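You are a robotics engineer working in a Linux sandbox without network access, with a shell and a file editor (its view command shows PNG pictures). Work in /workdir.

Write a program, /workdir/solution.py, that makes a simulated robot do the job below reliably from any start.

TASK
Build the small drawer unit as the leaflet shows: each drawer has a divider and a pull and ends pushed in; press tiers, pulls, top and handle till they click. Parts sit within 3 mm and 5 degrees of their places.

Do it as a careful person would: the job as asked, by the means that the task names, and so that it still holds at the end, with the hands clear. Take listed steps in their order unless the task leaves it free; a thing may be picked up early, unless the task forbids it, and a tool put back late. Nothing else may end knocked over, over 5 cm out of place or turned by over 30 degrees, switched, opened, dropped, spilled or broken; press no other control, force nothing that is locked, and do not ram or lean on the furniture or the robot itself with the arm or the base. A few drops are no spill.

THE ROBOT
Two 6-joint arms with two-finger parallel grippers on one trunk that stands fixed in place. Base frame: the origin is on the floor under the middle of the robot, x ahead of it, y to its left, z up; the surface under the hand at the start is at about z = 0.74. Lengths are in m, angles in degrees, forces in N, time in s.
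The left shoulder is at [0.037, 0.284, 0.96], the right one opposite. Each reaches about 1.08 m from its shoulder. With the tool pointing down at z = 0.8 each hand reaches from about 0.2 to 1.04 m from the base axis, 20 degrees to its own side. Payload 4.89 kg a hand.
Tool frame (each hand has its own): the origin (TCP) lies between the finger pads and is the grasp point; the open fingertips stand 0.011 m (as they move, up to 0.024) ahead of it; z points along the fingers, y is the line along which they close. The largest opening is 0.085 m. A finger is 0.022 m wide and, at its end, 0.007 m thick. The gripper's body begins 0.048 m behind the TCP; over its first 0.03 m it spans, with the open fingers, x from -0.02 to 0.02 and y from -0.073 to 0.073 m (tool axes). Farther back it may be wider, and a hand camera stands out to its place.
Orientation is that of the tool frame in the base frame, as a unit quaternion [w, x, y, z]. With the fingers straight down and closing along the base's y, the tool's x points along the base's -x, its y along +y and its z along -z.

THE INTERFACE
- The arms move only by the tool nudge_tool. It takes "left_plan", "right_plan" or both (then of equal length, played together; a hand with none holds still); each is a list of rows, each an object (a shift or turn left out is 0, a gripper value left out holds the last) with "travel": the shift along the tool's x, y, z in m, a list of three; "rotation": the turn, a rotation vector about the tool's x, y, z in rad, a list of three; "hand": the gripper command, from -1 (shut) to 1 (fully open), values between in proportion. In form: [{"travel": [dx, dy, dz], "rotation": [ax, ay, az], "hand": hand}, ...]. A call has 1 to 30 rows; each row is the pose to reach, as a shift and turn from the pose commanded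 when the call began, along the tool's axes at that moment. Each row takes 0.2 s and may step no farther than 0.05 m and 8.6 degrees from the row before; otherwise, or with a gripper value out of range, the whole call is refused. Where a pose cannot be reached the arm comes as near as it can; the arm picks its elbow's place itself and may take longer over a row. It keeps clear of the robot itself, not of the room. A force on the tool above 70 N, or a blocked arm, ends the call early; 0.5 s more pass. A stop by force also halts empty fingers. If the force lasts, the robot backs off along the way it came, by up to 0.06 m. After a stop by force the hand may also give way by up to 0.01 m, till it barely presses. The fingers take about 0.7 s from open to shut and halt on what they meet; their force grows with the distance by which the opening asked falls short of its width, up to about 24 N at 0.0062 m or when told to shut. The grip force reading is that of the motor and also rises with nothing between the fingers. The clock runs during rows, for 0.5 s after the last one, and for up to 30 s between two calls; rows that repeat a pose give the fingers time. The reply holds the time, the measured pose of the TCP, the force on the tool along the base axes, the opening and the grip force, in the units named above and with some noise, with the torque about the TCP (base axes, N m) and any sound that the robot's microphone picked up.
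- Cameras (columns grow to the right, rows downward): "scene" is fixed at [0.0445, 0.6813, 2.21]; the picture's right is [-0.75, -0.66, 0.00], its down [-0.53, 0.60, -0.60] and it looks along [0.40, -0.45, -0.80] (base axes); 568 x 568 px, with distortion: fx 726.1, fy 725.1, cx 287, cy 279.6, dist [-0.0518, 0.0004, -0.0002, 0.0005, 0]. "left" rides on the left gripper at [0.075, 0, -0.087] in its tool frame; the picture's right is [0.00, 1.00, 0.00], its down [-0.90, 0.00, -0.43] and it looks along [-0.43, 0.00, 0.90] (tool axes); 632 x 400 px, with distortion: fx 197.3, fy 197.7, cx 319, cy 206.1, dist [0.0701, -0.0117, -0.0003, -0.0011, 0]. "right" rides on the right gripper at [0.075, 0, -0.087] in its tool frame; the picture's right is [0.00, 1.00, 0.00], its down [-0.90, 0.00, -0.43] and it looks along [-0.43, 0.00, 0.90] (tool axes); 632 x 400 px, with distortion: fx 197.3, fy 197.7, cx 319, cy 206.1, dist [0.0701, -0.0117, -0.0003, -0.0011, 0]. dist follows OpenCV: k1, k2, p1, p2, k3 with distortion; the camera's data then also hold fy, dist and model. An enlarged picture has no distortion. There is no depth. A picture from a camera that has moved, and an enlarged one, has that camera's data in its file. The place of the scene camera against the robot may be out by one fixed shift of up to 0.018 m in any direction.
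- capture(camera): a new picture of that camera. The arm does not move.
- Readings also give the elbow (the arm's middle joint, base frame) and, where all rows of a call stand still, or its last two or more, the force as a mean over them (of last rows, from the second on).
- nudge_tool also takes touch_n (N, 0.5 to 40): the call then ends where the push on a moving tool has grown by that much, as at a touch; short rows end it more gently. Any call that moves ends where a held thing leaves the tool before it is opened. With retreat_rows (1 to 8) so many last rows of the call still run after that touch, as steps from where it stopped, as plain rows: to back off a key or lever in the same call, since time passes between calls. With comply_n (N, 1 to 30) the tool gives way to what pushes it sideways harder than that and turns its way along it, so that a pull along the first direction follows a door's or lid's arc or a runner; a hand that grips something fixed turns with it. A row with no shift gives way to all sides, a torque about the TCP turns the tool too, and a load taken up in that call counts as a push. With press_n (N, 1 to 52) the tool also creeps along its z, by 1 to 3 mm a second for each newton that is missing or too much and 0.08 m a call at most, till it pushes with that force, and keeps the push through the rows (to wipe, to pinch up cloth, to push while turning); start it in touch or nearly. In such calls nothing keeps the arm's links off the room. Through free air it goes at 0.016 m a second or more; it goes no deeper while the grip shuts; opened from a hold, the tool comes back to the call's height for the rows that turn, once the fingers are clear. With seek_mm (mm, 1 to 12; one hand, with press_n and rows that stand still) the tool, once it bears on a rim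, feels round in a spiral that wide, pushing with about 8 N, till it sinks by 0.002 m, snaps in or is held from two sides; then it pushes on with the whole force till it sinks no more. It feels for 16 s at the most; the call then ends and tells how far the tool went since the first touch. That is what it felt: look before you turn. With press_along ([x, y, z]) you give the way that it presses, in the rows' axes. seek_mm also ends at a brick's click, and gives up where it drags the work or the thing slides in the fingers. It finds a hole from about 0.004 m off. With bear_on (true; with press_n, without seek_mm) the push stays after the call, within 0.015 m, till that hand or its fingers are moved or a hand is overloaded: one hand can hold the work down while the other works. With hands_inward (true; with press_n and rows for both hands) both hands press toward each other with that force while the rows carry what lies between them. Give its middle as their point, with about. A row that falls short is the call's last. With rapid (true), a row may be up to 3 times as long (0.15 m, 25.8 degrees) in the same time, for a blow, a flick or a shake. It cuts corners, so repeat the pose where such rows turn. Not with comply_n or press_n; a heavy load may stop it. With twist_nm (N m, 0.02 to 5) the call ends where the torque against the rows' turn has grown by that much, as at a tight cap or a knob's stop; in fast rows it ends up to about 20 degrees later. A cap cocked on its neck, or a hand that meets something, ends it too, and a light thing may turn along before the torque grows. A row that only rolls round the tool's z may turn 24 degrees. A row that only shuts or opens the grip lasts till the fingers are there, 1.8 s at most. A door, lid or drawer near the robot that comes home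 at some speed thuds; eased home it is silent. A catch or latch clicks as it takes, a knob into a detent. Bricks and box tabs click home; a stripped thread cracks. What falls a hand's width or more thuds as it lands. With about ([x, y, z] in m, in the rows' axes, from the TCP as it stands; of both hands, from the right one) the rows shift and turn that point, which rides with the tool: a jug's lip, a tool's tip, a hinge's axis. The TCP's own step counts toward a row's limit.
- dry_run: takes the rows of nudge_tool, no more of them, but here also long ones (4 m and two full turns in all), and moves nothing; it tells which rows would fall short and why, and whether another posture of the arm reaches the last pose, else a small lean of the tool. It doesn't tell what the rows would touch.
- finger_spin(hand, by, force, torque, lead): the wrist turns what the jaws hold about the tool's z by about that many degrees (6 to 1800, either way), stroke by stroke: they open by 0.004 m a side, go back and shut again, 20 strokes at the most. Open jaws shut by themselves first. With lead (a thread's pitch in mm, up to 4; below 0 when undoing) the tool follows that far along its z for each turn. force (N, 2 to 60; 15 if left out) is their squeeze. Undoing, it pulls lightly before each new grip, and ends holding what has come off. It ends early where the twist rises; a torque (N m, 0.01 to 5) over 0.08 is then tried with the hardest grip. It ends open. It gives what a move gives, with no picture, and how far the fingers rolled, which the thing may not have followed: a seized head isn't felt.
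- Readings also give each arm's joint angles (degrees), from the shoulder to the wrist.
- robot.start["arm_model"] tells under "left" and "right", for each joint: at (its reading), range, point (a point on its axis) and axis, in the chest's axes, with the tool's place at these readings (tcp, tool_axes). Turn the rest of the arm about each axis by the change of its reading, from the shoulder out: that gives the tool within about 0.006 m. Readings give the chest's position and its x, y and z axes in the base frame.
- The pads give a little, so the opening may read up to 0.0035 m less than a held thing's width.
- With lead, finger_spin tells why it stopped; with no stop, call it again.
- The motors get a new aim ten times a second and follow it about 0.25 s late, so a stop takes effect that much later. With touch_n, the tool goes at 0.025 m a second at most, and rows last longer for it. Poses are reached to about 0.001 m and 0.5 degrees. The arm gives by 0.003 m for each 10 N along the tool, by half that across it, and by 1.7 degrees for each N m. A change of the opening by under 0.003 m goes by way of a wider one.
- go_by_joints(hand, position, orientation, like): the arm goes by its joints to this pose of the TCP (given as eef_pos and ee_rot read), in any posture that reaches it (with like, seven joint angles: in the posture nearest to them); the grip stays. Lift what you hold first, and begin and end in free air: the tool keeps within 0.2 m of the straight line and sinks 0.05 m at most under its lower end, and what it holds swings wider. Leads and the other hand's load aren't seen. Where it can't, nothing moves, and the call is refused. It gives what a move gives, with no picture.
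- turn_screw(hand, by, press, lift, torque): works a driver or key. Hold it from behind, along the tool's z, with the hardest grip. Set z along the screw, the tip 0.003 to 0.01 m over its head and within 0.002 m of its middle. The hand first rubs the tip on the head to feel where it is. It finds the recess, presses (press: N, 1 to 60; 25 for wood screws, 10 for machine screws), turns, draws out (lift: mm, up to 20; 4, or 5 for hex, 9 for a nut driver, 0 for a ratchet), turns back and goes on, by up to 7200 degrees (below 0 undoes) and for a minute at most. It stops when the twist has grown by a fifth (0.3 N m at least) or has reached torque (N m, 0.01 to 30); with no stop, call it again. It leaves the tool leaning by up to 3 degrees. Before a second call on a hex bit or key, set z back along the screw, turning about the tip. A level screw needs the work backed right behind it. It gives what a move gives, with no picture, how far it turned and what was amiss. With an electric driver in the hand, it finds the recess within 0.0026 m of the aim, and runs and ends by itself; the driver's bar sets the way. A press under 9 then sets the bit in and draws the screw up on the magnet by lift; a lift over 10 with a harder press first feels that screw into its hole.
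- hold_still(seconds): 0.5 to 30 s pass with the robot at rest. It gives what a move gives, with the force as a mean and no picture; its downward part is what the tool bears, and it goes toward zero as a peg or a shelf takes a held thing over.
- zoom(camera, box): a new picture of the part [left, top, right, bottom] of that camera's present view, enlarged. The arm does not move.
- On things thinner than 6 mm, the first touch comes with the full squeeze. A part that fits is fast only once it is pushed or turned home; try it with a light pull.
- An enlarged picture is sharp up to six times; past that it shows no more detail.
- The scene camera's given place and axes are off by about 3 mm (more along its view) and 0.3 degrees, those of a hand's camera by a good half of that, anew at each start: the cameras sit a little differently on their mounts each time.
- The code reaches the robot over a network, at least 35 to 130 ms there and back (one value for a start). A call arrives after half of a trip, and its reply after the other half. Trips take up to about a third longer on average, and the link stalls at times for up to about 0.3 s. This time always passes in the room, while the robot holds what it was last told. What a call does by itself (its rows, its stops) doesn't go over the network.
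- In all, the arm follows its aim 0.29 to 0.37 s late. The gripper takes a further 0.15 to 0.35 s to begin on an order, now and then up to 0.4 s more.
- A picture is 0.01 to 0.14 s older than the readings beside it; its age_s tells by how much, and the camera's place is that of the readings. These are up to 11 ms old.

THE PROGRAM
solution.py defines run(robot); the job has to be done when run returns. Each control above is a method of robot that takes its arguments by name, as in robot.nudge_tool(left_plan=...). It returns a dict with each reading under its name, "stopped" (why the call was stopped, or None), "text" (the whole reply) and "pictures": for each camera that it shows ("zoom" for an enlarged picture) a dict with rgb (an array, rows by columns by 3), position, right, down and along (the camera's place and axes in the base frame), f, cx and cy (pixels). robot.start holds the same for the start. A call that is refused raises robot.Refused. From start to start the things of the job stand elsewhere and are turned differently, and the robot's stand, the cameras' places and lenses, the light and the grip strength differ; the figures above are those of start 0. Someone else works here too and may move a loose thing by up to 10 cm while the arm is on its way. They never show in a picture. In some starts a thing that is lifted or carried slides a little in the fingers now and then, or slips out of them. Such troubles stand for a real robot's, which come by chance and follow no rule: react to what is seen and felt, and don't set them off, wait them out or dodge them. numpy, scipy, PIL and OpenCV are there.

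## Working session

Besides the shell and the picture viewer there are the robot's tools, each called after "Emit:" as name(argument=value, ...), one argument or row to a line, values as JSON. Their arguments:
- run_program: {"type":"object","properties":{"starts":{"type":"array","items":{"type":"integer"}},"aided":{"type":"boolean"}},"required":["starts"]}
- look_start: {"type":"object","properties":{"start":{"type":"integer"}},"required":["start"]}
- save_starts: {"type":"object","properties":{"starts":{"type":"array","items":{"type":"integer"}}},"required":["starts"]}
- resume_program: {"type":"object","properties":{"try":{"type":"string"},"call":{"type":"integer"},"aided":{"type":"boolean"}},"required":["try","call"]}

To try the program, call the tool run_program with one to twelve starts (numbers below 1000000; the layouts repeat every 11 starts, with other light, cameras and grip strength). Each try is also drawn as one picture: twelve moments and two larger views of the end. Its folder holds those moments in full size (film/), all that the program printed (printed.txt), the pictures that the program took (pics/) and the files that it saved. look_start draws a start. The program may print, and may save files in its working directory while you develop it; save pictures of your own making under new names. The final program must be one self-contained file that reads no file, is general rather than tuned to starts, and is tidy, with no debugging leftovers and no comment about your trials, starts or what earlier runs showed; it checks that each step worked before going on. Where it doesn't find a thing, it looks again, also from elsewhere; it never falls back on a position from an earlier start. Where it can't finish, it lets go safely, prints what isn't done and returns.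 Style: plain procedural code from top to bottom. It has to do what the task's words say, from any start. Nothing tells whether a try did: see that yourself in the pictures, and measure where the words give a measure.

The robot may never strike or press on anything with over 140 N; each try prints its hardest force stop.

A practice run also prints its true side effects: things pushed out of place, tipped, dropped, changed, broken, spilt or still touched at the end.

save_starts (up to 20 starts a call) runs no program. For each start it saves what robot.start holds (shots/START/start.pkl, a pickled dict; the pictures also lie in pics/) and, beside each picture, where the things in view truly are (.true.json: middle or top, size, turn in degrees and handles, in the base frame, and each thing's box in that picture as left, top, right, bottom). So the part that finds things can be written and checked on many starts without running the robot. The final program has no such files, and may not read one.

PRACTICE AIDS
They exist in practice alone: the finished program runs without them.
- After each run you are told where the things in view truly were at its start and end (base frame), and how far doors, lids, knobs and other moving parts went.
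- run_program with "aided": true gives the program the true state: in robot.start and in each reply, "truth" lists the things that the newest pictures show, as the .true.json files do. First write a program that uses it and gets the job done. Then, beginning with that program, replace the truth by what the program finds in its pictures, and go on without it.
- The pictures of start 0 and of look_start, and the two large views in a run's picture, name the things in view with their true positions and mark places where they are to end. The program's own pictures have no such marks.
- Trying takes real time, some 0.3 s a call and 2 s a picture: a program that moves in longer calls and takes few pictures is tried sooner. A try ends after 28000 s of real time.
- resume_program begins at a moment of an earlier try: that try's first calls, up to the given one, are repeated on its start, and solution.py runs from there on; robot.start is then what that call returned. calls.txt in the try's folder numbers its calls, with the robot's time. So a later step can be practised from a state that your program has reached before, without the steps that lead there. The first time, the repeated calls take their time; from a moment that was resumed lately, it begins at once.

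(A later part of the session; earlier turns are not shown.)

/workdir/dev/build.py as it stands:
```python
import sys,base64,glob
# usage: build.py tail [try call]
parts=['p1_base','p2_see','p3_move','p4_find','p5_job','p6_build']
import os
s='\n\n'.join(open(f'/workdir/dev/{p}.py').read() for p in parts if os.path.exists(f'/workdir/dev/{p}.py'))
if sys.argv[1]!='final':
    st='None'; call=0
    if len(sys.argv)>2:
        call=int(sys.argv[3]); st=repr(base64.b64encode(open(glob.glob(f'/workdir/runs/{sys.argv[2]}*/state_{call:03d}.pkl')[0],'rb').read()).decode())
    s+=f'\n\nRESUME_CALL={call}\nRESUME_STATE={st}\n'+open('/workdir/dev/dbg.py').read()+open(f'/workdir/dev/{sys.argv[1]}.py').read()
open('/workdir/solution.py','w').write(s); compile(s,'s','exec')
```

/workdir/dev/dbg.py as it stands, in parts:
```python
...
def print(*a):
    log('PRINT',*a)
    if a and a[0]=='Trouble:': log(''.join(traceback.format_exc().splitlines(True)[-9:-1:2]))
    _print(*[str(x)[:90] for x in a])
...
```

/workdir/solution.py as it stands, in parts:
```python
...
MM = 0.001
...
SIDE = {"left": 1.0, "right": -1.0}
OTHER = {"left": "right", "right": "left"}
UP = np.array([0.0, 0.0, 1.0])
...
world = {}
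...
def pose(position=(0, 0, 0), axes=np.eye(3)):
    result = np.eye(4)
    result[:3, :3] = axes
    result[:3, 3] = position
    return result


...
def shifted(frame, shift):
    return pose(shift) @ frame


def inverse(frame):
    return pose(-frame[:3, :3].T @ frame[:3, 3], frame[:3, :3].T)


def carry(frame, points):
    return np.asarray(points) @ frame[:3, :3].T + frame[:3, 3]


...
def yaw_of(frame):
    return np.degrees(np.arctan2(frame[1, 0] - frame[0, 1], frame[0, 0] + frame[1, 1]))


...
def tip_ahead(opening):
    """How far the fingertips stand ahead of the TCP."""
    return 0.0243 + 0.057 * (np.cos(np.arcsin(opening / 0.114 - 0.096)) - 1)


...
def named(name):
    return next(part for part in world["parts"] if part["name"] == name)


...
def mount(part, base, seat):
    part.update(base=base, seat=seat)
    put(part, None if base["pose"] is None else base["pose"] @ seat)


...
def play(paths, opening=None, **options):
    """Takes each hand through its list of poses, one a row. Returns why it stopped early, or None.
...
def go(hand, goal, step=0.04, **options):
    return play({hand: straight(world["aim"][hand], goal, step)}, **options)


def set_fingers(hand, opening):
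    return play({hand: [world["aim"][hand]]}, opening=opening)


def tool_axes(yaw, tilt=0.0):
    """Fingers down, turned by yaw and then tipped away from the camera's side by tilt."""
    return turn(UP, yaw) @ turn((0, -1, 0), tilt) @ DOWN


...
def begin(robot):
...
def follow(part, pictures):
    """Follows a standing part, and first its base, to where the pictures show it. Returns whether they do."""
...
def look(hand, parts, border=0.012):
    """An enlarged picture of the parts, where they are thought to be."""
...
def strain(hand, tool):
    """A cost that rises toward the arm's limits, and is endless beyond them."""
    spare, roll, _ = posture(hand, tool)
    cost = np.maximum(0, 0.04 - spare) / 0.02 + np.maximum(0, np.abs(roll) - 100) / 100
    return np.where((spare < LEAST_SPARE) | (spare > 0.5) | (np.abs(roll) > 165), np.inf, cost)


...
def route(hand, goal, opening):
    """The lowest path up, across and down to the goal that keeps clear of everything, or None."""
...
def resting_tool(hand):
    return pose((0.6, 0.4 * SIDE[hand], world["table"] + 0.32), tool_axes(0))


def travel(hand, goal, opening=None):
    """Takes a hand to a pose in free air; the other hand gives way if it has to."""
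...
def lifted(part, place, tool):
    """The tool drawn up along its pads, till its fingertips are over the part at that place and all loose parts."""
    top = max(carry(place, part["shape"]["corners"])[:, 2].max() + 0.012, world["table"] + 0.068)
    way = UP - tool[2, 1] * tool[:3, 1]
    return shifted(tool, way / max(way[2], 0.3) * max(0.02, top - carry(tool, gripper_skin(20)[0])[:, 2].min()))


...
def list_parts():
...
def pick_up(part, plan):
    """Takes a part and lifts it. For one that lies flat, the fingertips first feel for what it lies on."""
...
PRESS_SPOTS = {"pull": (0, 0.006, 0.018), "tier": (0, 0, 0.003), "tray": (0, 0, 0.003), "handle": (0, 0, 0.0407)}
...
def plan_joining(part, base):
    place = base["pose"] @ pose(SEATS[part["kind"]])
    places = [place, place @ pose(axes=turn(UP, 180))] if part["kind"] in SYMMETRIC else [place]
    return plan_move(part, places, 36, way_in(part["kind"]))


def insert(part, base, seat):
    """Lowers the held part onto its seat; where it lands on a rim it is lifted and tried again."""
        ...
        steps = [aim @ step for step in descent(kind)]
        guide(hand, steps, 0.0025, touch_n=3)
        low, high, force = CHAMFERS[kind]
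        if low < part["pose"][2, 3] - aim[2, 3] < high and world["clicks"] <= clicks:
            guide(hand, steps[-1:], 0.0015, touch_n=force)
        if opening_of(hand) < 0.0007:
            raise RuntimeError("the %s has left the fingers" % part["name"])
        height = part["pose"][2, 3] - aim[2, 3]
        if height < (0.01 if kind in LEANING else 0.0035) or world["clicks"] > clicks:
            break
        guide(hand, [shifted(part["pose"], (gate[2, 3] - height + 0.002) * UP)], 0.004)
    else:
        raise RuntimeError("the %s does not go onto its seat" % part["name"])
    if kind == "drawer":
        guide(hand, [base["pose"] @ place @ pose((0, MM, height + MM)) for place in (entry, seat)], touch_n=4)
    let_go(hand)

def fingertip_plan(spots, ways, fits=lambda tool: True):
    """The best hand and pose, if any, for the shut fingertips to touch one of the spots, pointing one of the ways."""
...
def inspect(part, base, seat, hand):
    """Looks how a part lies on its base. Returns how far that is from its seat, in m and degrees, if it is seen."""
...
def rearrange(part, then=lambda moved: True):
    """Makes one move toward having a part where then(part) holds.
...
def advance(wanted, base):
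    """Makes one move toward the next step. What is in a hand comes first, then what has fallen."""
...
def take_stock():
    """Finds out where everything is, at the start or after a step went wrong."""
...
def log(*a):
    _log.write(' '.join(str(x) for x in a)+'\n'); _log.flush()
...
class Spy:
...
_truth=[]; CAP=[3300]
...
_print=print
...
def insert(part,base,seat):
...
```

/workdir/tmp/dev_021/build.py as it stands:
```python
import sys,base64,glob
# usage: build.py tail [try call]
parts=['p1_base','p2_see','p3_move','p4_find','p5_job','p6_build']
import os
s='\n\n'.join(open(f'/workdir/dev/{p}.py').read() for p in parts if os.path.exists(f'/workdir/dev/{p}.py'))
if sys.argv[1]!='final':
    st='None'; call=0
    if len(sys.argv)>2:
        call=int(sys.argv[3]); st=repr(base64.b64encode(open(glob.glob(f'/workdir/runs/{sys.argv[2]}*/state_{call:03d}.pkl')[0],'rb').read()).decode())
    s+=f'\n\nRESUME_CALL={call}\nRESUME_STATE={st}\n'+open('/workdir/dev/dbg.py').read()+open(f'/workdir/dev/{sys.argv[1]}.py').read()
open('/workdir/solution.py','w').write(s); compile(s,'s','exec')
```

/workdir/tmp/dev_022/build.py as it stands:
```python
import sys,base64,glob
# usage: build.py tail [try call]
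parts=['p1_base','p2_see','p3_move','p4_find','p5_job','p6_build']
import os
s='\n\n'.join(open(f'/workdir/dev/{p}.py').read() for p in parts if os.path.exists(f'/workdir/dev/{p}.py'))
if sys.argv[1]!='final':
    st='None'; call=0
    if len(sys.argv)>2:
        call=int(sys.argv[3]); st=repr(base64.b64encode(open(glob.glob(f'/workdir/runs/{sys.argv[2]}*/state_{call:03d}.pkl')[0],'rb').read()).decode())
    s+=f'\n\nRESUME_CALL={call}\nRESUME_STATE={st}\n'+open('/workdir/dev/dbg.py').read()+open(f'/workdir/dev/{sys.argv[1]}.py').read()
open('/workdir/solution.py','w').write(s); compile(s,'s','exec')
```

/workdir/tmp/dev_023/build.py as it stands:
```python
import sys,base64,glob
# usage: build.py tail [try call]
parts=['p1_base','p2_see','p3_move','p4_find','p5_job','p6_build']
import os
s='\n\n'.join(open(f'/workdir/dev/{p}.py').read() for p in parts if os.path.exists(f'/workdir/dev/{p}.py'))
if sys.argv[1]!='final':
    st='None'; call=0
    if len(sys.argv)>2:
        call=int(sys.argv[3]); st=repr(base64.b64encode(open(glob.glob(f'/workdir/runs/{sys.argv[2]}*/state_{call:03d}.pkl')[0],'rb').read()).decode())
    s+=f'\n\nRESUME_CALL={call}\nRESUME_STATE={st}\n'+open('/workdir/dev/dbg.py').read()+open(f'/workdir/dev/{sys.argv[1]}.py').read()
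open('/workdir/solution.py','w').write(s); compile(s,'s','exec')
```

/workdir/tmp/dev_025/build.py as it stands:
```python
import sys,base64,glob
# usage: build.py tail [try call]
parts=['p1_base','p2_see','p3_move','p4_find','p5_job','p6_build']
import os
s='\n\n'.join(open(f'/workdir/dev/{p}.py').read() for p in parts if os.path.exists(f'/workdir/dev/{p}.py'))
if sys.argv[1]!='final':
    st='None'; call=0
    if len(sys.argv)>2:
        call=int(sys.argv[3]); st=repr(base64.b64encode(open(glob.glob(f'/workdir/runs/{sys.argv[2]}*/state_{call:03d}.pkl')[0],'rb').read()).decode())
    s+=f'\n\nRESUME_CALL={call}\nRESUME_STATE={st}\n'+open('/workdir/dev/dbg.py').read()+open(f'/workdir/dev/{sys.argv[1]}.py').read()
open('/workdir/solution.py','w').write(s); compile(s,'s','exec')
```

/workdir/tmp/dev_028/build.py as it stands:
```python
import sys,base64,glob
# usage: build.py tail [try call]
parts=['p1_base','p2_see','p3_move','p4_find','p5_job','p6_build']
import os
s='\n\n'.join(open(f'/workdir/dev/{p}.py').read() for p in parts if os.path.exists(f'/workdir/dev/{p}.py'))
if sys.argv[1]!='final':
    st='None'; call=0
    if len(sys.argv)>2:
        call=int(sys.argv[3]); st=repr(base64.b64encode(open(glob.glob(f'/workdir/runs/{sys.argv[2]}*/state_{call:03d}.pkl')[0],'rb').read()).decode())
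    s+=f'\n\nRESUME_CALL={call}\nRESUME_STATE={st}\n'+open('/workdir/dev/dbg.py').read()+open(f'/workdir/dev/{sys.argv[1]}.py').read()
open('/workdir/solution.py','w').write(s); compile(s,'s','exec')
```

```bash
cd /workdir && cat > dev/pop.py <<'E'
_descent=descent
def descent(kind): return [pose(.003*UP)] if kind in('tier','tray','handle') else _descent(kind)
def tr(tag):
    look('left',[named('grey tier')],.1)
    log('TRUTH',tag,[(t['name'][:8],t['centre'][2],t.get('tilt')) for t in _truth[0] if 'centre' in t and any(k in t['name'] for k in('tier','tray','handle'))])
def place(name,base):
    part=named(name)
    for k in range(5):
        plan=plan_joining(part,base)
        if plan: break
        rearrange(part,lambda m:plan_joining(m,base))
    seat=inverse(base['pose'])@plan['place']; pick_up(part,plan)
    try: insert(part,base,seat)
    except RuntimeError as e: log('ERR',e); raise
    inspect(part,base,seat,plan['hand']); part.update(placed=True,fast=True); mount(part,base,seat); tr('placed '+name); return part,plan
def press_all(part,depths=(2,3,4,6,8,10,15)):
    hand,tool=fingertip_plan(carry(part["pose"],[PRESS_SPOTS[part["kind"]]]),[tool_axes(yaw_of(part["pose"])+yaw) for yaw in (0,90,180,270)])
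    travel(hand,shifted(tool,.06*UP),0); go(hand,shifted(tool,.008*UP),.012)
    for d in depths: go(hand,shifted(tool,-d*MM*UP),.002)
    go(hand,shifted(tool,.06*UP),.005); tr('pressed '+part['name'])
def grab(part,plan):
    hand,g=plan['hand'],plan['grasp']; tool=part['pose']@g['tool']
    travel(hand,lifted(part,part['pose'],tool),g['opening']); follow(part,[look(hand,[part],.02)]); tool=part['pose']@g['tool']
    go(hand,tool,.005); set_fingers(hand,0); return hand,tool,g
def lift(part,plan,h):
    hand,tool,g=grab(part,plan)
    go(hand,shifted(tool,h*MM*UP),.002); play({hand:[world['aim'][hand]]*6}); tr('lifted %d'%h)
    go(hand,shifted(tool,2*MM*UP),.001); set_fingers(hand,g['opening']); go(hand,lifted(part,part['pose'],tool),.01); tr('down again')
def run(robot):
    robot=Spy(robot)
    try:
        begin(robot); list_parts(); take_stock(); grey=named('grey tier')
        while not grey['placed']:
            try: advance('grey tier',None)
            except RuntimeError: take_stock()
        p,pp=place('purple tier',grey); y,yp=place('yellow tier',p); press_all(y)
        t,tp=place('top tray',y); press_all(t,(3,6)); h,hp=place('handle',t); press_all(h,(3,6))
        lift(h,hp,5); press_all(h); lift(h,hp,5)
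        for rep in range(2):
            hand,tool,g=grab(h,hp); o=OTHER[hand]
            best=None
            for yaw in (-20*SIDE[o],-30*SIDE[o],0):
                ax=tool_axes(yaw,65); T=pose(carry(grey['pose'],(0,-.052,.008))-ax[:,2]*tip_ahead(0),ax)
                if np.isfinite(strain(o,T)): best=T; break
            far=shifted(best,-.07*np.r_[best[:2,2],0]+.015*UP)
            play({o:route(o,far,0)},0); go(o,shifted(best,.012*UP),.005,touch_n=5); go(o,shifted(best,-.01*UP),.001,touch_n=3)
            c=world['clicks']
            for k in range(1,22):
                go(hand,shifted(tool,k*MM*UP),.001)
                if world['clicks']!=c: break
            tr('pulled')
            go(hand,shifted(tool,2*MM*UP),.002); go(o,shifted(best,.012*UP),.003); go(o,far,.01)
            set_fingers(hand,g['opening']); go(hand,lifted(h,h['pose'],tool),.01); travel(o,resting_tool(o)); tr('released')
            press_all(h); lift(h,hp,5)
    except Exception: log(traceback.format_exc()); _print('CRASH')
E
python dev/build.py pop && sed -i 's/if height < (0.01 if kind in LEANING else 0.0035)/if height < (0.01 if kind in LEANING else 0.0048)/' solution.py; grep -c "0.0048" solution.py; for s in 44 47 48 40 51 52 53; do echo $s $(cat runs/029_start$s/printed.txt runs/030_start$s/printed.txt 2>/dev/null | cut -c1-60 | tr '\n' '|'); done
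```

```text
1
44 Done.|
47 Done.|
48 Done.|
40 Trouble: the divider 1 does not go onto its seat|Trouble: the left hand was stopped on its way: the arm fell |Trouble: no divider is to be seen|Done.|Done.|
51 Trouble: the yellow tier is not where it was|Trouble: the right hand was stopped on its way: stopped in r|Trouble: the drawer 3 could not be lifted|Done.|
52 Trouble: the pull 3 is not where it was|Trouble: the drawer 3 has been moved|Done.|
53 Done.|
```

Emit:
run_program(
  starts=[44,47],
  aided=true,
)

```text
start 44: the program ran to its end; ended at 444 s after 271 calls; force stops 0; side effects: none; picture: runs/033_start44/film.png
truly, at the start (base frame, m): grey tier middle [0.856, -0.133, 0.765], turned 89.0 degrees; frosted drawer middle [0.709, -0.208, 0.758], turned -89.0 degrees; drawer divider middle [0.822, 0.253, 0.761], turned -94.0 degrees; frosted drawer middle [0.731, -0.409, 0.758], turned -36.0 degrees; drawer divider middle [0.857, 0.25, 0.761], turned -94.0 degrees; frosted drawer middle [0.885, -0.324, 0.758], turned 175.0 degrees; drawer divider middle [0.892, 0.248, 0.761], turned -94.0 degrees; purple tier middle [0.699, 0.245, 0.765], turned 116.0 degrees; yellow tier middle [0.687, -0.035, 0.765], turned -18.0 degrees; top tray middle [0.879, 0.099, 0.748], turned 98.0 degrees; carry handle middle [0.929, 0.245, 0.767], turned -94.0 degrees; drawer pull middle [0.955, -0.478, 0.749], turned -18.0 degrees; drawer pull middle [0.968, -0.369, 0.749], turned -72.0 degrees; drawer pull middle [1.016, -0.222, 0.749], turned -178.0 degrees; boxwood sprig middle [0.667, 0.387, 0.771], turned -90.0 degrees; boxwood sprig middle [0.721, 0.387, 0.771], turned -90.0 degrees
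truly, at the end (base frame, m): grey tier middle [0.74, -0.019, 0.765], turned -90.0 degrees; frosted drawer middle [0.709, -0.208, 0.758], turned -89.0 degrees; drawer divider middle [0.822, 0.253, 0.761], turned -94.0 degrees; frosted drawer middle [0.731, -0.409, 0.758], turned -36.0 degrees; drawer divider middle [0.857, 0.25, 0.761], turned -94.0 degrees; frosted drawer middle [0.885, -0.324, 0.758], turned 175.0 degrees; drawer divider middle [0.892, 0.248, 0.761], turned -94.0 degrees; purple tier middle [0.74, -0.019, 0.81], turned -90.0 degrees; yellow tier middle [0.74, -0.019, 0.854], turned -90.0 degrees; top tray middle [0.74, -0.019, 0.882], turned 90.0 degrees; carry handle middle [0.74, -0.019, 0.898], turned -90.0 degrees; drawer pull middle [0.955, -0.478, 0.749], turned -18.0 degrees; drawer pull middle [0.968, -0.369, 0.749], turned -72.0 degrees; drawer pull middle [1.016, -0.222, 0.749], turned -178.0 degrees; beech parts holder middle [0.877, 0.249, 0.748], turned -94.0 degrees; leaflet middle [1.15, -0.087, 0.873], turned -90.0 degrees

start 47: the program ran to its end; ended at 483 s after 287 calls; force stops 0; side effects: none; picture: runs/033_start47/film.png
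truly, at the start (base frame, m): grey tier middle [0.873, -0.079, 0.765], turned -99.0 degrees; frosted drawer middle [0.692, -0.123, 0.758], turned 155.0 degrees; drawer divider middle [0.822, 0.212, 0.761], turned -89.0 degrees; frosted drawer middle [0.879, -0.437, 0.758], turned 74.0 degrees; drawer divider middle [0.857, 0.213, 0.761], turned -89.0 degrees; frosted drawer middle [0.855, -0.293, 0.758], turned 87.0 degrees; drawer divider middle [0.892, 0.213, 0.761], turned -89.0 degrees; purple tier middle [0.71, 0.241, 0.765], turned 5.0 degrees; yellow tier middle [0.671, 0.056, 0.765], turned -15.0 degrees; top tray middle [0.852, 0.082, 0.748], turned 92.0 degrees; carry handle middle [0.929, 0.214, 0.767], turned -89.0 degrees; drawer pull middle [0.703, -0.417, 0.749], turned -56.0 degrees; drawer pull middle [0.726, -0.344, 0.749], turned -167.0 degrees; drawer pull middle [0.991, -0.318, 0.749], turned -114.0 degrees; boxwood sprig middle [0.667, 0.387, 0.771], turned -90.0 degrees; boxwood sprig middle [0.721, 0.387, 0.771], turned -90.0 degrees
truly, at the end (base frame, m): grey tier middle [0.703, 0.03, 0.765], turned -90.0 degrees; frosted drawer middle [0.692, -0.123, 0.758], turned 155.0 degrees; drawer divider middle [0.822, 0.212, 0.761], turned -89.0 degrees; frosted drawer middle [0.879, -0.437, 0.758], turned 74.0 degrees; drawer divider middle [0.857, 0.213, 0.761], turned -89.0 degrees; frosted drawer middle [0.855, -0.293, 0.758], turned 87.0 degrees; drawer divider middle [0.892, 0.213, 0.761], turned -89.0 degrees; purple tier middle [0.703, 0.03, 0.81], turned -90.0 degrees; yellow tier middle [0.703, 0.03, 0.854], turned -90.0 degrees; top tray middle [0.703, 0.03, 0.882], turned 90.0 degrees; carry handle middle [0.703, 0.03, 0.898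], turned -90.0 degrees; drawer pull middle [0.703, -0.417, 0.749], turned -56.0 degrees; drawer pull middle [0.726, -0.344, 0.749], turned -167.0 degrees; drawer pull middle [0.991, -0.318, 0.749], turned -114.0 degrees; beech parts holder middle [0.877, 0.213, 0.748], turned -89.0 degrees; boxwood sprig middle [0.721, 0.387, 0.771], turned -90.0 degrees
```

```bash
cd /workdir && for s in 44 47; do echo "#### $s"; sed -n '/TRUTH placed purple/,$p' runs/033_start$s/log.txt | grep "TRUTH\|heard\|F\[[^]]*, -\?\([3-9]\.[0-9]\|[0-9][0-9]\.[0-9]\)\]\|\[7\].*o7" | sed 's/STOP.*heard/STOP heard/; s/STOP:.*/STOP/; s/ t[0-9.]* / /' | cut -c1-150 | awk '/^#/{gsub(/\[[0-9.]+, -?[0-9.]+, /,"[");printf "%s | ",$0; next}{print "\n"$0}' | tr -s ' '; done
```

```text
#### 44

TRUTH placed purple tier [('grey tie', 0.765, 0), ('purple t', 0.81, 0), ('yellow t', 0.765, 0), ('top tray', 0.748, 0), ('carry ha', 0.767, 0)]

TRUTH placed yellow tier [('grey tie', 0.765, 0), ('purple t', 0.81, 0), ('yellow t', 0.856, 0), ('top tray', 0.748, 0), ('carry ha', 0.767, 0)]
#84 l[6] [855.2] F[-0.4, -0.5, 5.1] o0.0 heard: snap, snap | #85 l[1] [855.1] F[-0.1, 1.2, 6.6] o0.0 | #86 l[1] [855.1] F[-2.1, 1.3, 10.5] o0.0 | #87 l[3] [855.1] F[-1.6, 2.4, 11.8] o0.0 | #88 l[3] [855.0] F[-0.6, -0.7, 16.6] o0.0 | #89 l[3] [855.0] F[-4.6, 2.9, 21.3] o0.0 | #90 l[4] [854.9] F[-4.8, 0.0, 27.7] o0.0 | 
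TRUTH pressed yellow tier [('grey tie', 0.765, 0), ('purple t', 0.809, 0), ('yellow t', 0.853, 0), ('top tray', 0.748, 0), ('carry ha', 0.767, 0)]

TRUTH placed top tray [('grey tie', 0.765, 0), ('purple t', 0.809, 0), ('yellow t', 0.853, 0), ('top tray', 0.882, 0), ('carry ha', 0.767, 0)]
#112 l[7] [899.2] F[-1.7, 0.9, 7.3] o0.0 heard: snap | #113 l[3] [899.1] F[-3.4, 0.9, 13.9] o0.0 | 
TRUTH pressed top tray [('grey tie', 0.765, 0), ('purple t', 0.809, 0), ('yellow t', 0.853, 0), ('top tray', 0.881, 0), ('carry ha', 0.767, 0)]
#125 l[7] [925.5] F[-0.4, 0.3, 0.0] o72.7 {'touch_n': 6} | 
TRUTH placed handle [('grey tie', 0.765, 0), ('purple t', 0.809, 0), ('yellow t', 0.853, 0), ('top tray', 0.881, 0), ('carry ha', 0.898, 0)]
#135 l[7] [941.8] F[-2.1, 0.1, 8.4] o0.2 heard: snap | #136 l[3] [941.8] F[-2.2, 1.8, 13.0] o0.2 | 
TRUTH pressed handle [('grey tie', 0.765, 0), ('purple t', 0.809, 0), ('yellow t', 0.853, 0), ('top tray', 0.881, 0), ('carry ha', 0.897, 0)]
#143 l[4] [914.1] F[-4.2] o72.9 | #144 l[7] [914.2] F[-4.1] o72.9 | 
TRUTH lifted 5 [('grey tie', 0.768, 0), ('purple t', 0.812, 0), ('yellow t', 0.856, 0), ('top tray', 0.883, 0), ('carry ha', 0.9, 0)]
#146 l[4] [911.8] F[-3.6] o72.9 | 
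TRUTH down again [('grey tie', 0.765, 0), ('purple t', 0.809, 0), ('yellow t', 0.853, 0), ('top tray', 0.881, 0), ('carry ha', 0.897, 0)]
#152 l[7] [941.6] F[-0.8, -0.7, 4.9] o0.0 | #153 l[1] [941.5] F[-1.6, 0.8, 7.6] o0.0 | #154 l[1] [941.5] F[-3.2, 0.7, 8.7] o0.0 | #155 l[3] [941.5] F[-2.0, 1.5, 12.5] o0.0 | #156 l[3] [941.5] F[-2.6, 1.8, 17.1] o0.0 | #157 l[3] [941.4] F[-3.7, 1.7, 20.6] o0.0 | #158 l[4] [941.4] F[-5.3, 2.7, 29.3] o0.0 | 
TRUTH pressed handle [('grey tie', 0.765, 0), ('purple t', 0.809, 0), ('yellow t', 0.853, 0), ('top tray', 0.881, 0), ('carry ha', 0.897, 0)]
#165 l[4] [914.5] F[-3.5] o72.9 | #166 l[7] [914.6] F[-3.9] o72.9 | 
TRUTH lifted 5 [('grey tie', 0.768, 0), ('purple t', 0.812, 0), ('yellow t', 0.856, 0), ('top tray', 0.883, 0), ('carry ha', 0.9, 0)]

TRUTH down again [('grey tie', 0.765, 0), ('purple t', 0.809, 0), ('yellow t', 0.853, 0), ('top tray', 0.881, 0), ('carry ha', 0.897, 0)]
#180 l[3] [911.7] F[-0.1, -0.5, -4.3] o72.8 | #181 l[3] [911.8] F[-0.6, 0.1, -5.7] o72.8 | #182 l[3] [912.4] F[-1.2, 0.4, -5.9] o72.8 | #183 l[3] [916.2] F[-0.3, 0.2, -0.6] o72.8 heard: pop | 
TRUTH pulled [('grey tie', 0.765, 0), ('purple t', 0.809, 0), ('yellow t', 0.853, 0), ('top tray', 0.881, 0), ('carry ha', 0.902, 0)]

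TRUTH released [('grey tie', 0.765, 0), ('purple t', 0.809, 0), ('yellow t', 0.853, 0), ('top tray', 0.881, 0), ('carry ha', 0.898, 0)]
#194 l[7] [941.5] F[-1.3, -0.2, 6.4] o0.2 heard: snap | #195 l[1] [941.5] F[-1.7, 0.4, 7.4] o0.2 | #196 l[1] [941.5] F[-1.5, 1.0, 10.3] o0.2 | #197 l[3] [941.5] F[-2.9, 2.0, 12.8] o0.2 | #198 l[3] [941.5] F[-3.7, 1.3, 16.9] o0.2 | #199 l[3] [941.4] F[-3.5, 3.3, 20.1] o0.2 | #200 l[4] [941.2] F[-5.2, 2.9, 29.0] o0.2 heard: pop | 
TRUTH pressed handle [('grey tie', 0.765, 0), ('purple t', 0.809, 0), ('yellow t', 0.853, 0), ('top tray', 0.88, 0), ('carry ha', 0.897, 0)]
#207 l[4] [914.9] F[-0.9, -0.8, -3.3] o72.8 | #208 l[7] [914.9] F[-2.7] o72.8 | 
TRUTH lifted 5 [('grey tie', 0.765, 0), ('purple t', 0.812, 0), ('yellow t', 0.856, 0), ('top tray', 0.883, 0), ('carry ha', 0.9, 0)]

TRUTH down again [('grey tie', 0.765, 0), ('purple t', 0.81, 0), ('yellow t', 0.854, 0), ('top tray', 0.882, 0), ('carry ha', 0.898, 0)]
#222 l[3] [912.6] F[-3.4] o72.5 | #224 l[3] [914.9] F[-3.2] o72.5 | #225 l[3] [915.9] F[-1.0, -0.2, -4.3] o72.5 | #226 l[1] [916.8] F[-3.4] o72.5 | #227 l[3] [918.1] F[-1.3, -0.4, -3.3] o72.5 | #228 l[3] [919.1] F[-0.4, -0.7, -3.0] o72.5 | #230 l[3] [920.7] F[-3.3] o72.5 | #232 l[3] [922.7] F[-3.3] o72.5 | #236 l[3] [927.2] F[-3.4] o72.5 | #237 l[3] [927.9] F[-3.5] o72.5 | #238 l[3] [929.3] F[-0.7, 0.3, -3.6] o72.5 | #239 l[3] [930.3] F[-3.0] o72.5 | #240 l[1] [930.2] F[-3.2] o72.5 | #241 l[3] [931.8] F[-0.5, 0.0, -3.9] o72.5 | 
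TRUTH pulled [('grey tie', 0.765, 0), ('purple t', 0.831, 0), ('yellow t', 0.875, 0), ('top tray', 0.902, 0), ('carry ha', 0.919, 0)]

TRUTH released [('grey tie', 0.765, 0), ('purple t', 0.81, 0), ('yellow t', 0.854, 0), ('top tray', 0.882, 0), ('carry ha', 0.898, 0)]
#252 l[7] [941.2] F[-1.0, 0.3, 5.9] o0.0 | #253 l[1] [941.2] F[-0.8, 0.4, 7.2] o0.0 | #254 l[1] [941.2] F[-1.6, 0.6, 10.1] o0.0 | #255 l[3] [941.2] F[-2.3, 1.1, 13.3] o0.0 | #256 l[3] [941.2] F[-2.4, 3.5, 16.6] o0.0 | #257 l[3] [941.2] F[-3.5, 1.8, 19.9] o0.0 | #258 l[4] [941.1] F[-5.5, 2.8, 29.5] o0.0 | 
TRUTH pressed handle [('grey tie', 0.765, 0), ('purple t', 0.809, 0), ('yellow t', 0.853, 0), ('top tray', 0.88, 0), ('carry ha', 0.897, 0)]
#265 l[4] [914.8] F[-1.0, 0.4, -3.5] o73.0 | #266 l[7] [914.8] F[-2.8] o73.0 | 
TRUTH lifted 5 [('grey tie', 0.765, 0), ('purple t', 0.812, 0), ('yellow t', 0.857, 0), ('top tray', 0.884, 0), ('carry ha', 0.9, 0)]

TRUTH down again [('grey tie', 0.765, 0), ('purple t', 0.81, 0), ('yellow t', 0.854, 0), ('top tray', 0.882, 0), ('carry ha', 0.898, 0)]
#### 47

TRUTH placed purple tier [('grey tie', 0.765, 0), ('purple t', 0.81, 0), ('yellow t', 0.765, 0), ('top tray', 0.748, 0), ('carry ha', 0.767, 0)]

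TRUTH placed yellow tier [('grey tie', 0.765, 0), ('purple t', 0.81, 0), ('yellow t', 0.856, 0), ('top tray', 0.748, 0), ('carry ha', 0.767, 0)]
#85 l[7] [855.0] F[-1.4, 0.9, 6.9] o0.0 heard: snap, snap | #86 l[1] [855.0] F[-1.9, 2.1, 10.0] o0.0 | #87 l[1] [855.0] F[-2.9, 1.6, 10.3] o0.0 | #88 l[3] [854.9] F[-3.8, 1.8, 16.1] o0.0 | #89 l[3] [854.9] F[-4.4, 2.2, 17.8] o0.0 | #90 l[3] [854.8] F[-5.5, 2.6, 21.9] o0.0 | #91 l[4] [854.7] F[-8.6, 3.9, 34.0] o0.0 | 
TRUTH pressed yellow tier [('grey tie', 0.765, 0), ('purple t', 0.809, 0), ('yellow t', 0.853, 0), ('top tray', 0.748, 0), ('carry ha', 0.767, 0)]

TRUTH placed top tray [('grey tie', 0.765, 0), ('purple t', 0.809, 0), ('yellow t', 0.853, 0), ('top tray', 0.882, 0), ('carry ha', 0.767, 0)]
#113 l[7] [899.1] F[-1.5, 1.0, 9.5] o0.0 heard: snap | #114 l[3] [899.1] F[-3.2, 1.0, 15.6] o0.0 | 
TRUTH pressed top tray [('grey tie', 0.765, 0), ('purple t', 0.809, 0), ('yellow t', 0.853, 0), ('top tray', 0.881, 0), ('carry ha', 0.767, 0)]
#126 l[7] [922.7] F[0.9] o73.0 {'touch_n': 6} | 
TRUTH placed handle [('grey tie', 0.765, 0), ('purple t', 0.809, 0), ('yellow t', 0.853, 0), ('top tray', 0.881, 0), ('carry ha', 0.898, 0)]
#135 l[7] [941.6] F[-2.5, -1.0, 9.2] o0.0 heard: snap | #136 l[3] [941.6] F[-2.3, 0.7, 15.5] o0.0 | 
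TRUTH pressed handle [('grey tie', 0.765, 0), ('purple t', 0.809, 0), ('yellow t', 0.853, 0), ('top tray', 0.881, 0), ('carry ha', 0.897, 0)]
#143 l[4] [913.3] F[-4.4] o72.9 | #144 l[7] [913.3] F[-3.8] o72.9 | 
TRUTH lifted 5 [('grey tie', 0.768, 0), ('purple t', 0.812, 0), ('yellow t', 0.856, 0), ('top tray', 0.883, 0), ('carry ha', 0.9, 0)]

TRUTH down again [('grey tie', 0.765, 0), ('purple t', 0.809, 0), ('yellow t', 0.853, 0), ('top tray', 0.881, 0), ('carry ha', 0.897, 0)]
#152 l[6] [941.8] F[-1.2, 0.5, 7.3] o0.3 | #153 l[1] [941.8] F[-2.2, 1.1, 10.1] o0.3 | #154 l[1] [941.8] F[-1.8, 1.4, 11.6] o0.3 | #155 l[3] [941.8] F[-2.0, 1.6, 15.0] o0.3 | #156 l[3] [941.8] F[-3.2, 2.2, 19.8] o0.3 | #157 l[3] [941.7] F[-5.1, 2.2, 23.3] o0.3 | #158 l[4] [941.5] F[-6.6, 3.9, 32.8] o0.3 heard: pop | 
TRUTH pressed handle [('grey tie', 0.765, 0), ('purple t', 0.809, 0), ('yellow t', 0.853, 0), ('top tray', 0.88, 0), ('carry ha', 0.897, 0)]
#166 l[7] [913.8] F[-0.3, 0.0, -2.7] o72.9 | 
TRUTH lifted 5 [('grey tie', 0.765, 0), ('purple t', 0.813, 0), ('yellow t', 0.857, 0), ('top tray', 0.884, 0), ('carry ha', 0.901, 0)]

TRUTH down again [('grey tie', 0.765, 0), ('purple t', 0.81, 0), ('yellow t', 0.854, 0), ('top tray', 0.882, 0), ('carry ha', 0.898, 0)]
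#180 l[3] [911.7] F[-3.1] o72.5 | #181 l[3] [911.7] F[-0.8, -0.3, -3.4] o72.5 | #182 l[3] [913.7] F[-3.0] o72.5 | #183 l[3] [914.6] F[-0.2, -0.7, -3.2] o72.5 | #185 l[3] [916.8] F[-3.7] o72.5 | #186 l[3] [917.8] F[-0.7, 0.3, -3.1] o72.5 | #187 l[1] [917.7] F[-3.2] o72.5 | #189 l[3] [920.7] F[-3.3] o72.5 | #191 l[3] [922.8] F[-0.4, -0.1, -3.9] o72.5 | #193 l[3] [924.5] F[-1.0, 0.1, -3.6] o72.5 | #194 l[3] [925.7] F[-0.3, 0.5, -3.1] o72.5 | #196 l[3] [928.0] F[-0.4, -0.1, -3.1] o72.5 | #197 l[3] [929.2] F[-0.6, 0.9, -3.3] o72.5 | 
TRUTH pulled [('grey tie', 0.765, 0), ('purple t', 0.831, 0), ('yellow t', 0.875, 0), ('top tray', 0.902, 0), ('carry ha', 0.919, 0)]
#201 l[11] [912.7] F[-0.2, 0.9, -3.8] o72.5 | 
TRUTH released [('grey tie', 0.765, 0), ('purple t', 0.81, 0), ('yellow t', 0.854, 0), ('top tray', 0.882, 0), ('carry ha', 0.898, 0)]
#210 l[7] [941.5] F[-1.3, 1.0, 8.9] o0.0 | #211 l[1] [941.4] F[-0.9, 1.3, 9.7] o0.0 | #212 l[1] [941.4] F[-2.0, 1.3, 12.0] o0.0 | #213 l[3] [941.4] F[-2.5, 1.0, 16.1] o0.0 | #214 l[3] [941.4] F[-3.0, 2.2, 19.3] o0.0 | #215 l[3] [941.3] F[-2.8, 2.1, 22.8] o0.0 | #216 l[4] [941.3] F[-4.9, 3.1, 31.2] o0.0 | 
TRUTH pressed handle [('grey tie', 0.765, 0), ('purple t', 0.809, 0), ('yellow t', 0.853, 0), ('top tray', 0.88, 0), ('carry ha', 0.897, 0)]
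#223 l[4] [913.9] F[-3.1] o72.7 | #224 l[7] [913.9] F[-0.0, 0.1, -2.9] o72.7 | 
TRUTH lifted 5 [('grey tie', 0.765, 0), ('purple t', 0.813, 0), ('yellow t', 0.857, 0), ('top tray', 0.884, 0), ('carry ha', 0.901, 0)]

TRUTH down again [('grey tie', 0.765, 0), ('purple t', 0.81, 0), ('yellow t', 0.854, 0), ('top tray', 0.882, 0), ('carry ha', 0.898, 0)]
#239 l[3] [912.5] F[-0.4, -0.8, -3.2] o72.8 | #240 l[3] [913.6] F[-0.1, -0.4, -3.3] o72.8 | #242 l[1] [915.8] F[-3.3] o72.8 | #244 l[3] [917.8] F[-0.3, -0.8, -3.1] o72.8 | #247 l[1] [921.3] F[-0.2, -0.1, -3.5] o72.8 | #248 l[3] [921.3] F[-3.2] o72.8 | #257 l[3] [931.2] F[-0.6, -0.2, -3.3] o72.8 | 
TRUTH pulled [('grey tie', 0.765, 0), ('purple t', 0.83, 0), ('yellow t', 0.874, 0), ('top tray', 0.902, 0), ('carry ha', 0.918, 0)]

TRUTH released [('grey tie', 0.765, 0), ('purple t', 0.81, 0), ('yellow t', 0.854, 0), ('top tray', 0.882, 0), ('carry ha', 0.898, 0)]
#268 l[7] [941.3] F[-0.6, 0.9, 5.7] o0.0 | #269 l[1] [941.3] F[-1.8, 1.3, 7.2] o0.0 | #270 l[1] [941.3] F[-2.2, -0.5, 9.5] o0.0 | #271 l[3] [941.3] F[-1.8, 1.9, 13.9] o0.0 | #272 l[3] [941.3] F[-3.4, 1.4, 17.0] o0.0 | #273 l[3] [941.2] F[-3.6, 2.9, 21.6] o0.0 | #274 l[4] [941.2] F[-5.4, 3.5, 33.1] o0.0 | 
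TRUTH pressed handle [('grey tie', 0.765, 0), ('purple t', 0.809, 0), ('yellow t', 0.853, 0), ('top tray', 0.88, 0), ('carry ha', 0.897, 0)]
#281 l[4] [913.9] F[-3.0] o72.9 | #282 l[7] [914.0] F[-0.3, 0.2, -2.8] o72.9 | 
TRUTH lifted 5 [('grey tie', 0.765, 0), ('purple t', 0.812, 0), ('yellow t', 0.857, 0), ('top tray', 0.884, 0), ('carry ha', 0.9, 0)]

TRUTH down again [('grey tie', 0.765, 0), ('purple t', 0.81, 0), ('yellow t', 0.854, 0), ('top tray', 0.882, 0), ('carry ha', 0.898, 0)]
```

```bash
cd /workdir && python - <<'E'
import glob,re,collections,numpy as np
P=collections.defaultdict(list); C=collections.defaultdict(list); H=collections.defaultdict(list); PI=[]
for f in sorted(glob.glob('runs/02[5-9]*/log.txt')+glob.glob('runs/03[0-2]*/log.txt')):
    L=open(f).read().split('\n'); cur=None
    for i,l in enumerate(L):
        if l.startswith('>> advance'): cur=l.split()[-1]
        if l.startswith('>> press'):
            k=next(j for j in range(i,len(L)) if 'touch_n' in L[j] or 'PRINT' in L[j])
            r=[(j-k,re.search(r'F(\[.*?\])',L[j])[1]) for j in range(k,k+5) if 'snap' in L[j]]
            P[cur].append(r[0][0] if r else None)
        if l.startswith('>> push_in'):
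            k=next(j for j in range(i,len(L)) if 'touch_n' in L[j] or 'PRINT' in L[j])
            if 'touch_n' in L[k]: PI.append((eval(re.search(r'F(\[.*?\])',L[k])[1])[0],'STOP' in L[k]))
        m=re.search(r"touch_n': (\d+)",l)
        if m and L[i+1].startswith('<< guide [') and cur in('tier','tray','handle','pull'):
            z=eval(L[i+1][9:])[2]-2
            if int(m[1]) in (8,9) or cur=='pull' and int(m[1])==5: C[cur].append((round(eval(L[i-1][9:])[2]-2,1),round(z,1),'S' if 'snap' in l else ''))
            elif int(m[1])==3 and "'touch_n': 6" in L[i-2]: H[cur].append((round(z,1),'snap' in l))
for k in P: print('press',k,collections.Counter(P[k]))
for k in C: print('chamfer',k,C[k])
for k in H:
    print('first',k,'snap',np.percentile([z for z,s in H[k] if s],[0,10,50,90,100]),sum(s for z,s in H[k]),'nosnap',sorted(z for z,s in H[k] if not s))
print('push',sorted(PI))
E
```

```text
press tier Counter({1: 47, 2: 8})
press tray Counter({1: 23, 2: 9, None: 4})
press handle Counter({1: 1, None: 1})
press pull Counter({1: 1})
chamfer tray [(2.6, 2.9, ''), (2.2, 3.2, ''), (0.9, -1.9, ''), (2.5, 3.5, ''), (2.3, 3.3, ''), (1.6, -0.9, ''), (2.4, -2.4, ''), (2.2, -2.0, ''), (1.7, 2.8, ''), (1.9, 2.9, ''), (1.5, -2.1, ''), (1.8, 2.7, ''), (1.7, 2.5, ''), (1.7, -2.0, ''), (1.7, 2.5, ''), (2.0, 3.2, ''), (2.2, 3.1, ''), (1.8, -2.9, ''), (2.0, -1.4, ''), (2.3, 3.0, ''), (2.2, 3.2, ''), (1.7, 2.2, ''), (1.4, 2.4, ''), (1.5, 2.5, ''), (1.3, 2.5, ''), (4.7, 0.2, 'S'), (4.5, 0.4, ''), (4.1, 0.8, ''), (3.7, 0.7, ''), (4.3, 0.8, 'S'), (3.6, 0.5, ''), (4.3, 0.1, 'S'), (5.5, 0.6, ''), (3.9, 0.4, ''), (4.1, 0.3, ''), (4.4, 0.3, 'S'), (3.7, 0.3, ''), (4.0, 0.4, ''), (4.3, 0.8, ''), (4.2, 0.8, ''), (6.1, 0.9, ''), (4.3, 0.2, 'S'), (4.6, 0.8, '')]
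chamfer handle [(2.4, -1.6, ''), (4.1, -1.9, ''), (3.4, -1.7, ''), (2.5, -2.4, ''), (2.8, -1.5, ''), (4.1, 5.0, ''), (3.1, 3.3, ''), (4.0, -2.6, ''), (3.9, 4.2, ''), (3.4, -1.5, ''), (4.3, 5.3, ''), (4.1, 3.7, ''), (4.5, 5.4, ''), (3.7, 4.1, ''), (4.3, 5.2, ''), (3.1, -1.4, ''), (3.7, 3.7, ''), (4.2, 5.2, ''), (4.3, 5.3, ''), (2.6, -1.7, ''), (1.8, -2.2, ''), (3.2, -2.1, ''), (2.7, -2.0, ''), (3.0, -2.6, ''), (3.3, 4.1, ''), (1.7, -2.4, ''), (1.9, -1.3, ''), (1.6, -1.7, ''), (3.1, -1.8, ''), (3.3, -2.5, ''), (3.4, 4.3, ''), (2.9, -1.8, ''), (3.5, 4.5, ''), (3.3, 4.3, ''), (3.3, 4.3, ''), (2.3, -1.9, ''), (0.7, -1.1, ''), (2.7, -1.9, ''), (3.2, 4.3, ''), (3.4, 4.6, ''), (2.0, -2.3, ''), (2.4, -2.7, ''), (3.4, 4.3, ''), (3.8, -2.0, ''), (3.3, 3.2, ''), (3.8, 4.7, ''), (2.6, -1.8, ''), (3.3, -1.3, ''), (2.5, -1.8, ''), (3.1, 4.1, ''), (3.5, 4.5, ''), (3.1, 3.1, ''), (3.8, 4.9, ''), (3.3, 3.5, ''), (2.8, -1.8, ''), (3.5, 4.5, ''), (2.5, -1.4, ''), (3.2, 4.2, ''), (1.7, -2.0, ''), (1.6, -2.1, ''), (3.5, -2.2, ''), (3.6, -1.3, ''), (2.4, -1.8, ''), (3.0, -2.3, ''), (4.5, 5.5, ''), (2.6, -0.7, ''), (3.0, -1.6, ''), (3.2, -1.7, ''), (3.3, 2.8, ''), (3.7, 4.3, ''), (3.2, -1.6, ''), (2.0, -1.1, ''), (3.4, 4.4, ''), (4.3, 5.2, ''), (2.9, -1.7, ''), (3.9, -1.8, ''), (4.2, 5.2, ''), (3.7, 4.7, ''), (3.1, 2.8, ''), (8.0, 1.7, 'S'), (9.1, 1.7, 'S'), (9.5, 2.0, 'S'), (11.1, 3.4, 'S'), (7.7, 1.1, 'S'), (8.6, 1.7, 'S'), (8.6, 1.9, 'S'), (8.9, 1.2, 'S'), (8.4, 1.7, 'S'), (9.0, 1.5, 'S'), (8.5, 1.3, 'S'), (9.3, 1.6, 'S'), (8.3, 1.3, 'S'), (8.4, 1.4, 'S'), (8.5, 1.1, 'S'), (8.8, 2.2, 'S')]
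chamfer pull [(8.1, 7.6, ''), (8.2, 7.5, ''), (8.0, 7.8, ''), (8.3, 7.4, ''), (8.6, 8.3, ''), (8.1, 8.0, ''), (9.8, 9.8, ''), (8.1, 1.2, 'S'), (9.8, 9.7, ''), (9.2, 9.1, ''), (9.3, 9.3, '')]
chamfer tier [(4.4, 0.0, 'S'), (4.5, 0.8, ''), (4.3, 0.6, 'S'), (5.0, 0.6, 'S'), (3.7, 0.6, ''), (3.8, 0.2, 'S'), (3.8, 0.9, ''), (5.5, 4.9, ''), (3.9, 1.2, ''), (5.3, 0.1, 'S'), (4.2, 0.1, ''), (5.0, 0.2, 'S')]
first pull snap [-0.1  0.3  0.8  1.6  4.3] 90 nosnap [8.1, 9.2, 9.3, 9.8, 10.0, 10.1, 10.1, 10.7, 10.8, 11.1, 11.3, 11.5, 11.6, 12.0, 16.2, 18.4, 18.5, 18.8, 19.0, 19.0, 19.7]
first tier snap [-0.2 -0.1  0.4  1.8  2.2] 19 nosnap [0.3, 0.4, 0.7, 0.8, 0.8, 0.8, 0.9, 0.9, 0.9, 1.0, 1.0, 1.0, 1.0, 1.0, 1.1, 1.1, 1.2, 1.3, 1.3, 1.4, 1.4, 1.4, 1.5, 1.5, 1.5, 2.1, 2.3, 2.9, 3.3, 3.4, 3.7, 3.8, 3.8, 3.9, 4.2, 4.3, 4.5, 5.0, 5.0, 5.3, 5.5]
first tray snap [0.   0.04 0.2  0.36 0.4 ] 2 nosnap [0.5, 0.5, 0.7, 0.8, 1.1, 1.1, 1.2, 1.4, 1.4, 3.6, 3.7, 3.7, 3.9, 4.0, 4.1, 4.2, 4.3, 4.3, 4.3, 4.3, 4.4, 4.6, 5.5, 6.1]
first handle snap [1.1 1.2 1.6 2.3 8.1] 11 nosnap [7.7, 8.3, 8.4, 8.4, 8.5, 8.5, 8.6, 8.6, 8.8, 8.9, 9.0, 9.3, 11.1]
push [(-2.2, False), (-2.0, False), (-2.0, False), (-1.9, False), (-1.8, False), (-1.8, False), (-1.6, False), (-1.6, False), (-1.6, False), (-1.6, False), (-1.5, False), (-1.5, False), (-1.5, False), (-1.5, False), (-1.4, False), (-1.4, False), (-1.4, False), (-1.4, False), (-1.4, False), (-1.4, False), (-1.4, False), (-1.3, False), (-1.3, False), (-1.3, False), (-1.3, False), (-1.3, False), (-1.2, False), (-1.2, False), (-1.2, False), (-1.2, False), (-1.2, False), (-1.1, False), (-1.1, False), (-1.1, False), (-1.1, False), (-1.1, False), (-1.1, False), (-1.1, False), (-1.0, False), (-1.0, False), (-1.0, False), (-1.0, False), (-0.9, False), (-0.9, False), (-0.9,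 False), (-0.9, False), (-0.9, False), (-0.8, False), (-0.8, False), (-0.8, False), (-0.8, False), (-0.8, False), (-0.7, False), (-0.7, False), (-0.7, False), (-0.7, False), (-0.6, False), (-0.6, False), (-0.6, False), (-0.5, False), (-0.5, False), (-0.5, False), (-0.5, False), (-0.5, False), (-0.4, False), (-0.4, False), (-0.4, False), (-0.4, False), (-0.3, False), (-0.2, False), (0.0, False), (0.0, False), (0.1, False), (0.2, False), (0.2, False), (0.2, False), (0.3, False), (0.3, False), (0.5, False), (0.6, False), (0.7, False), (0.8, False)]
```

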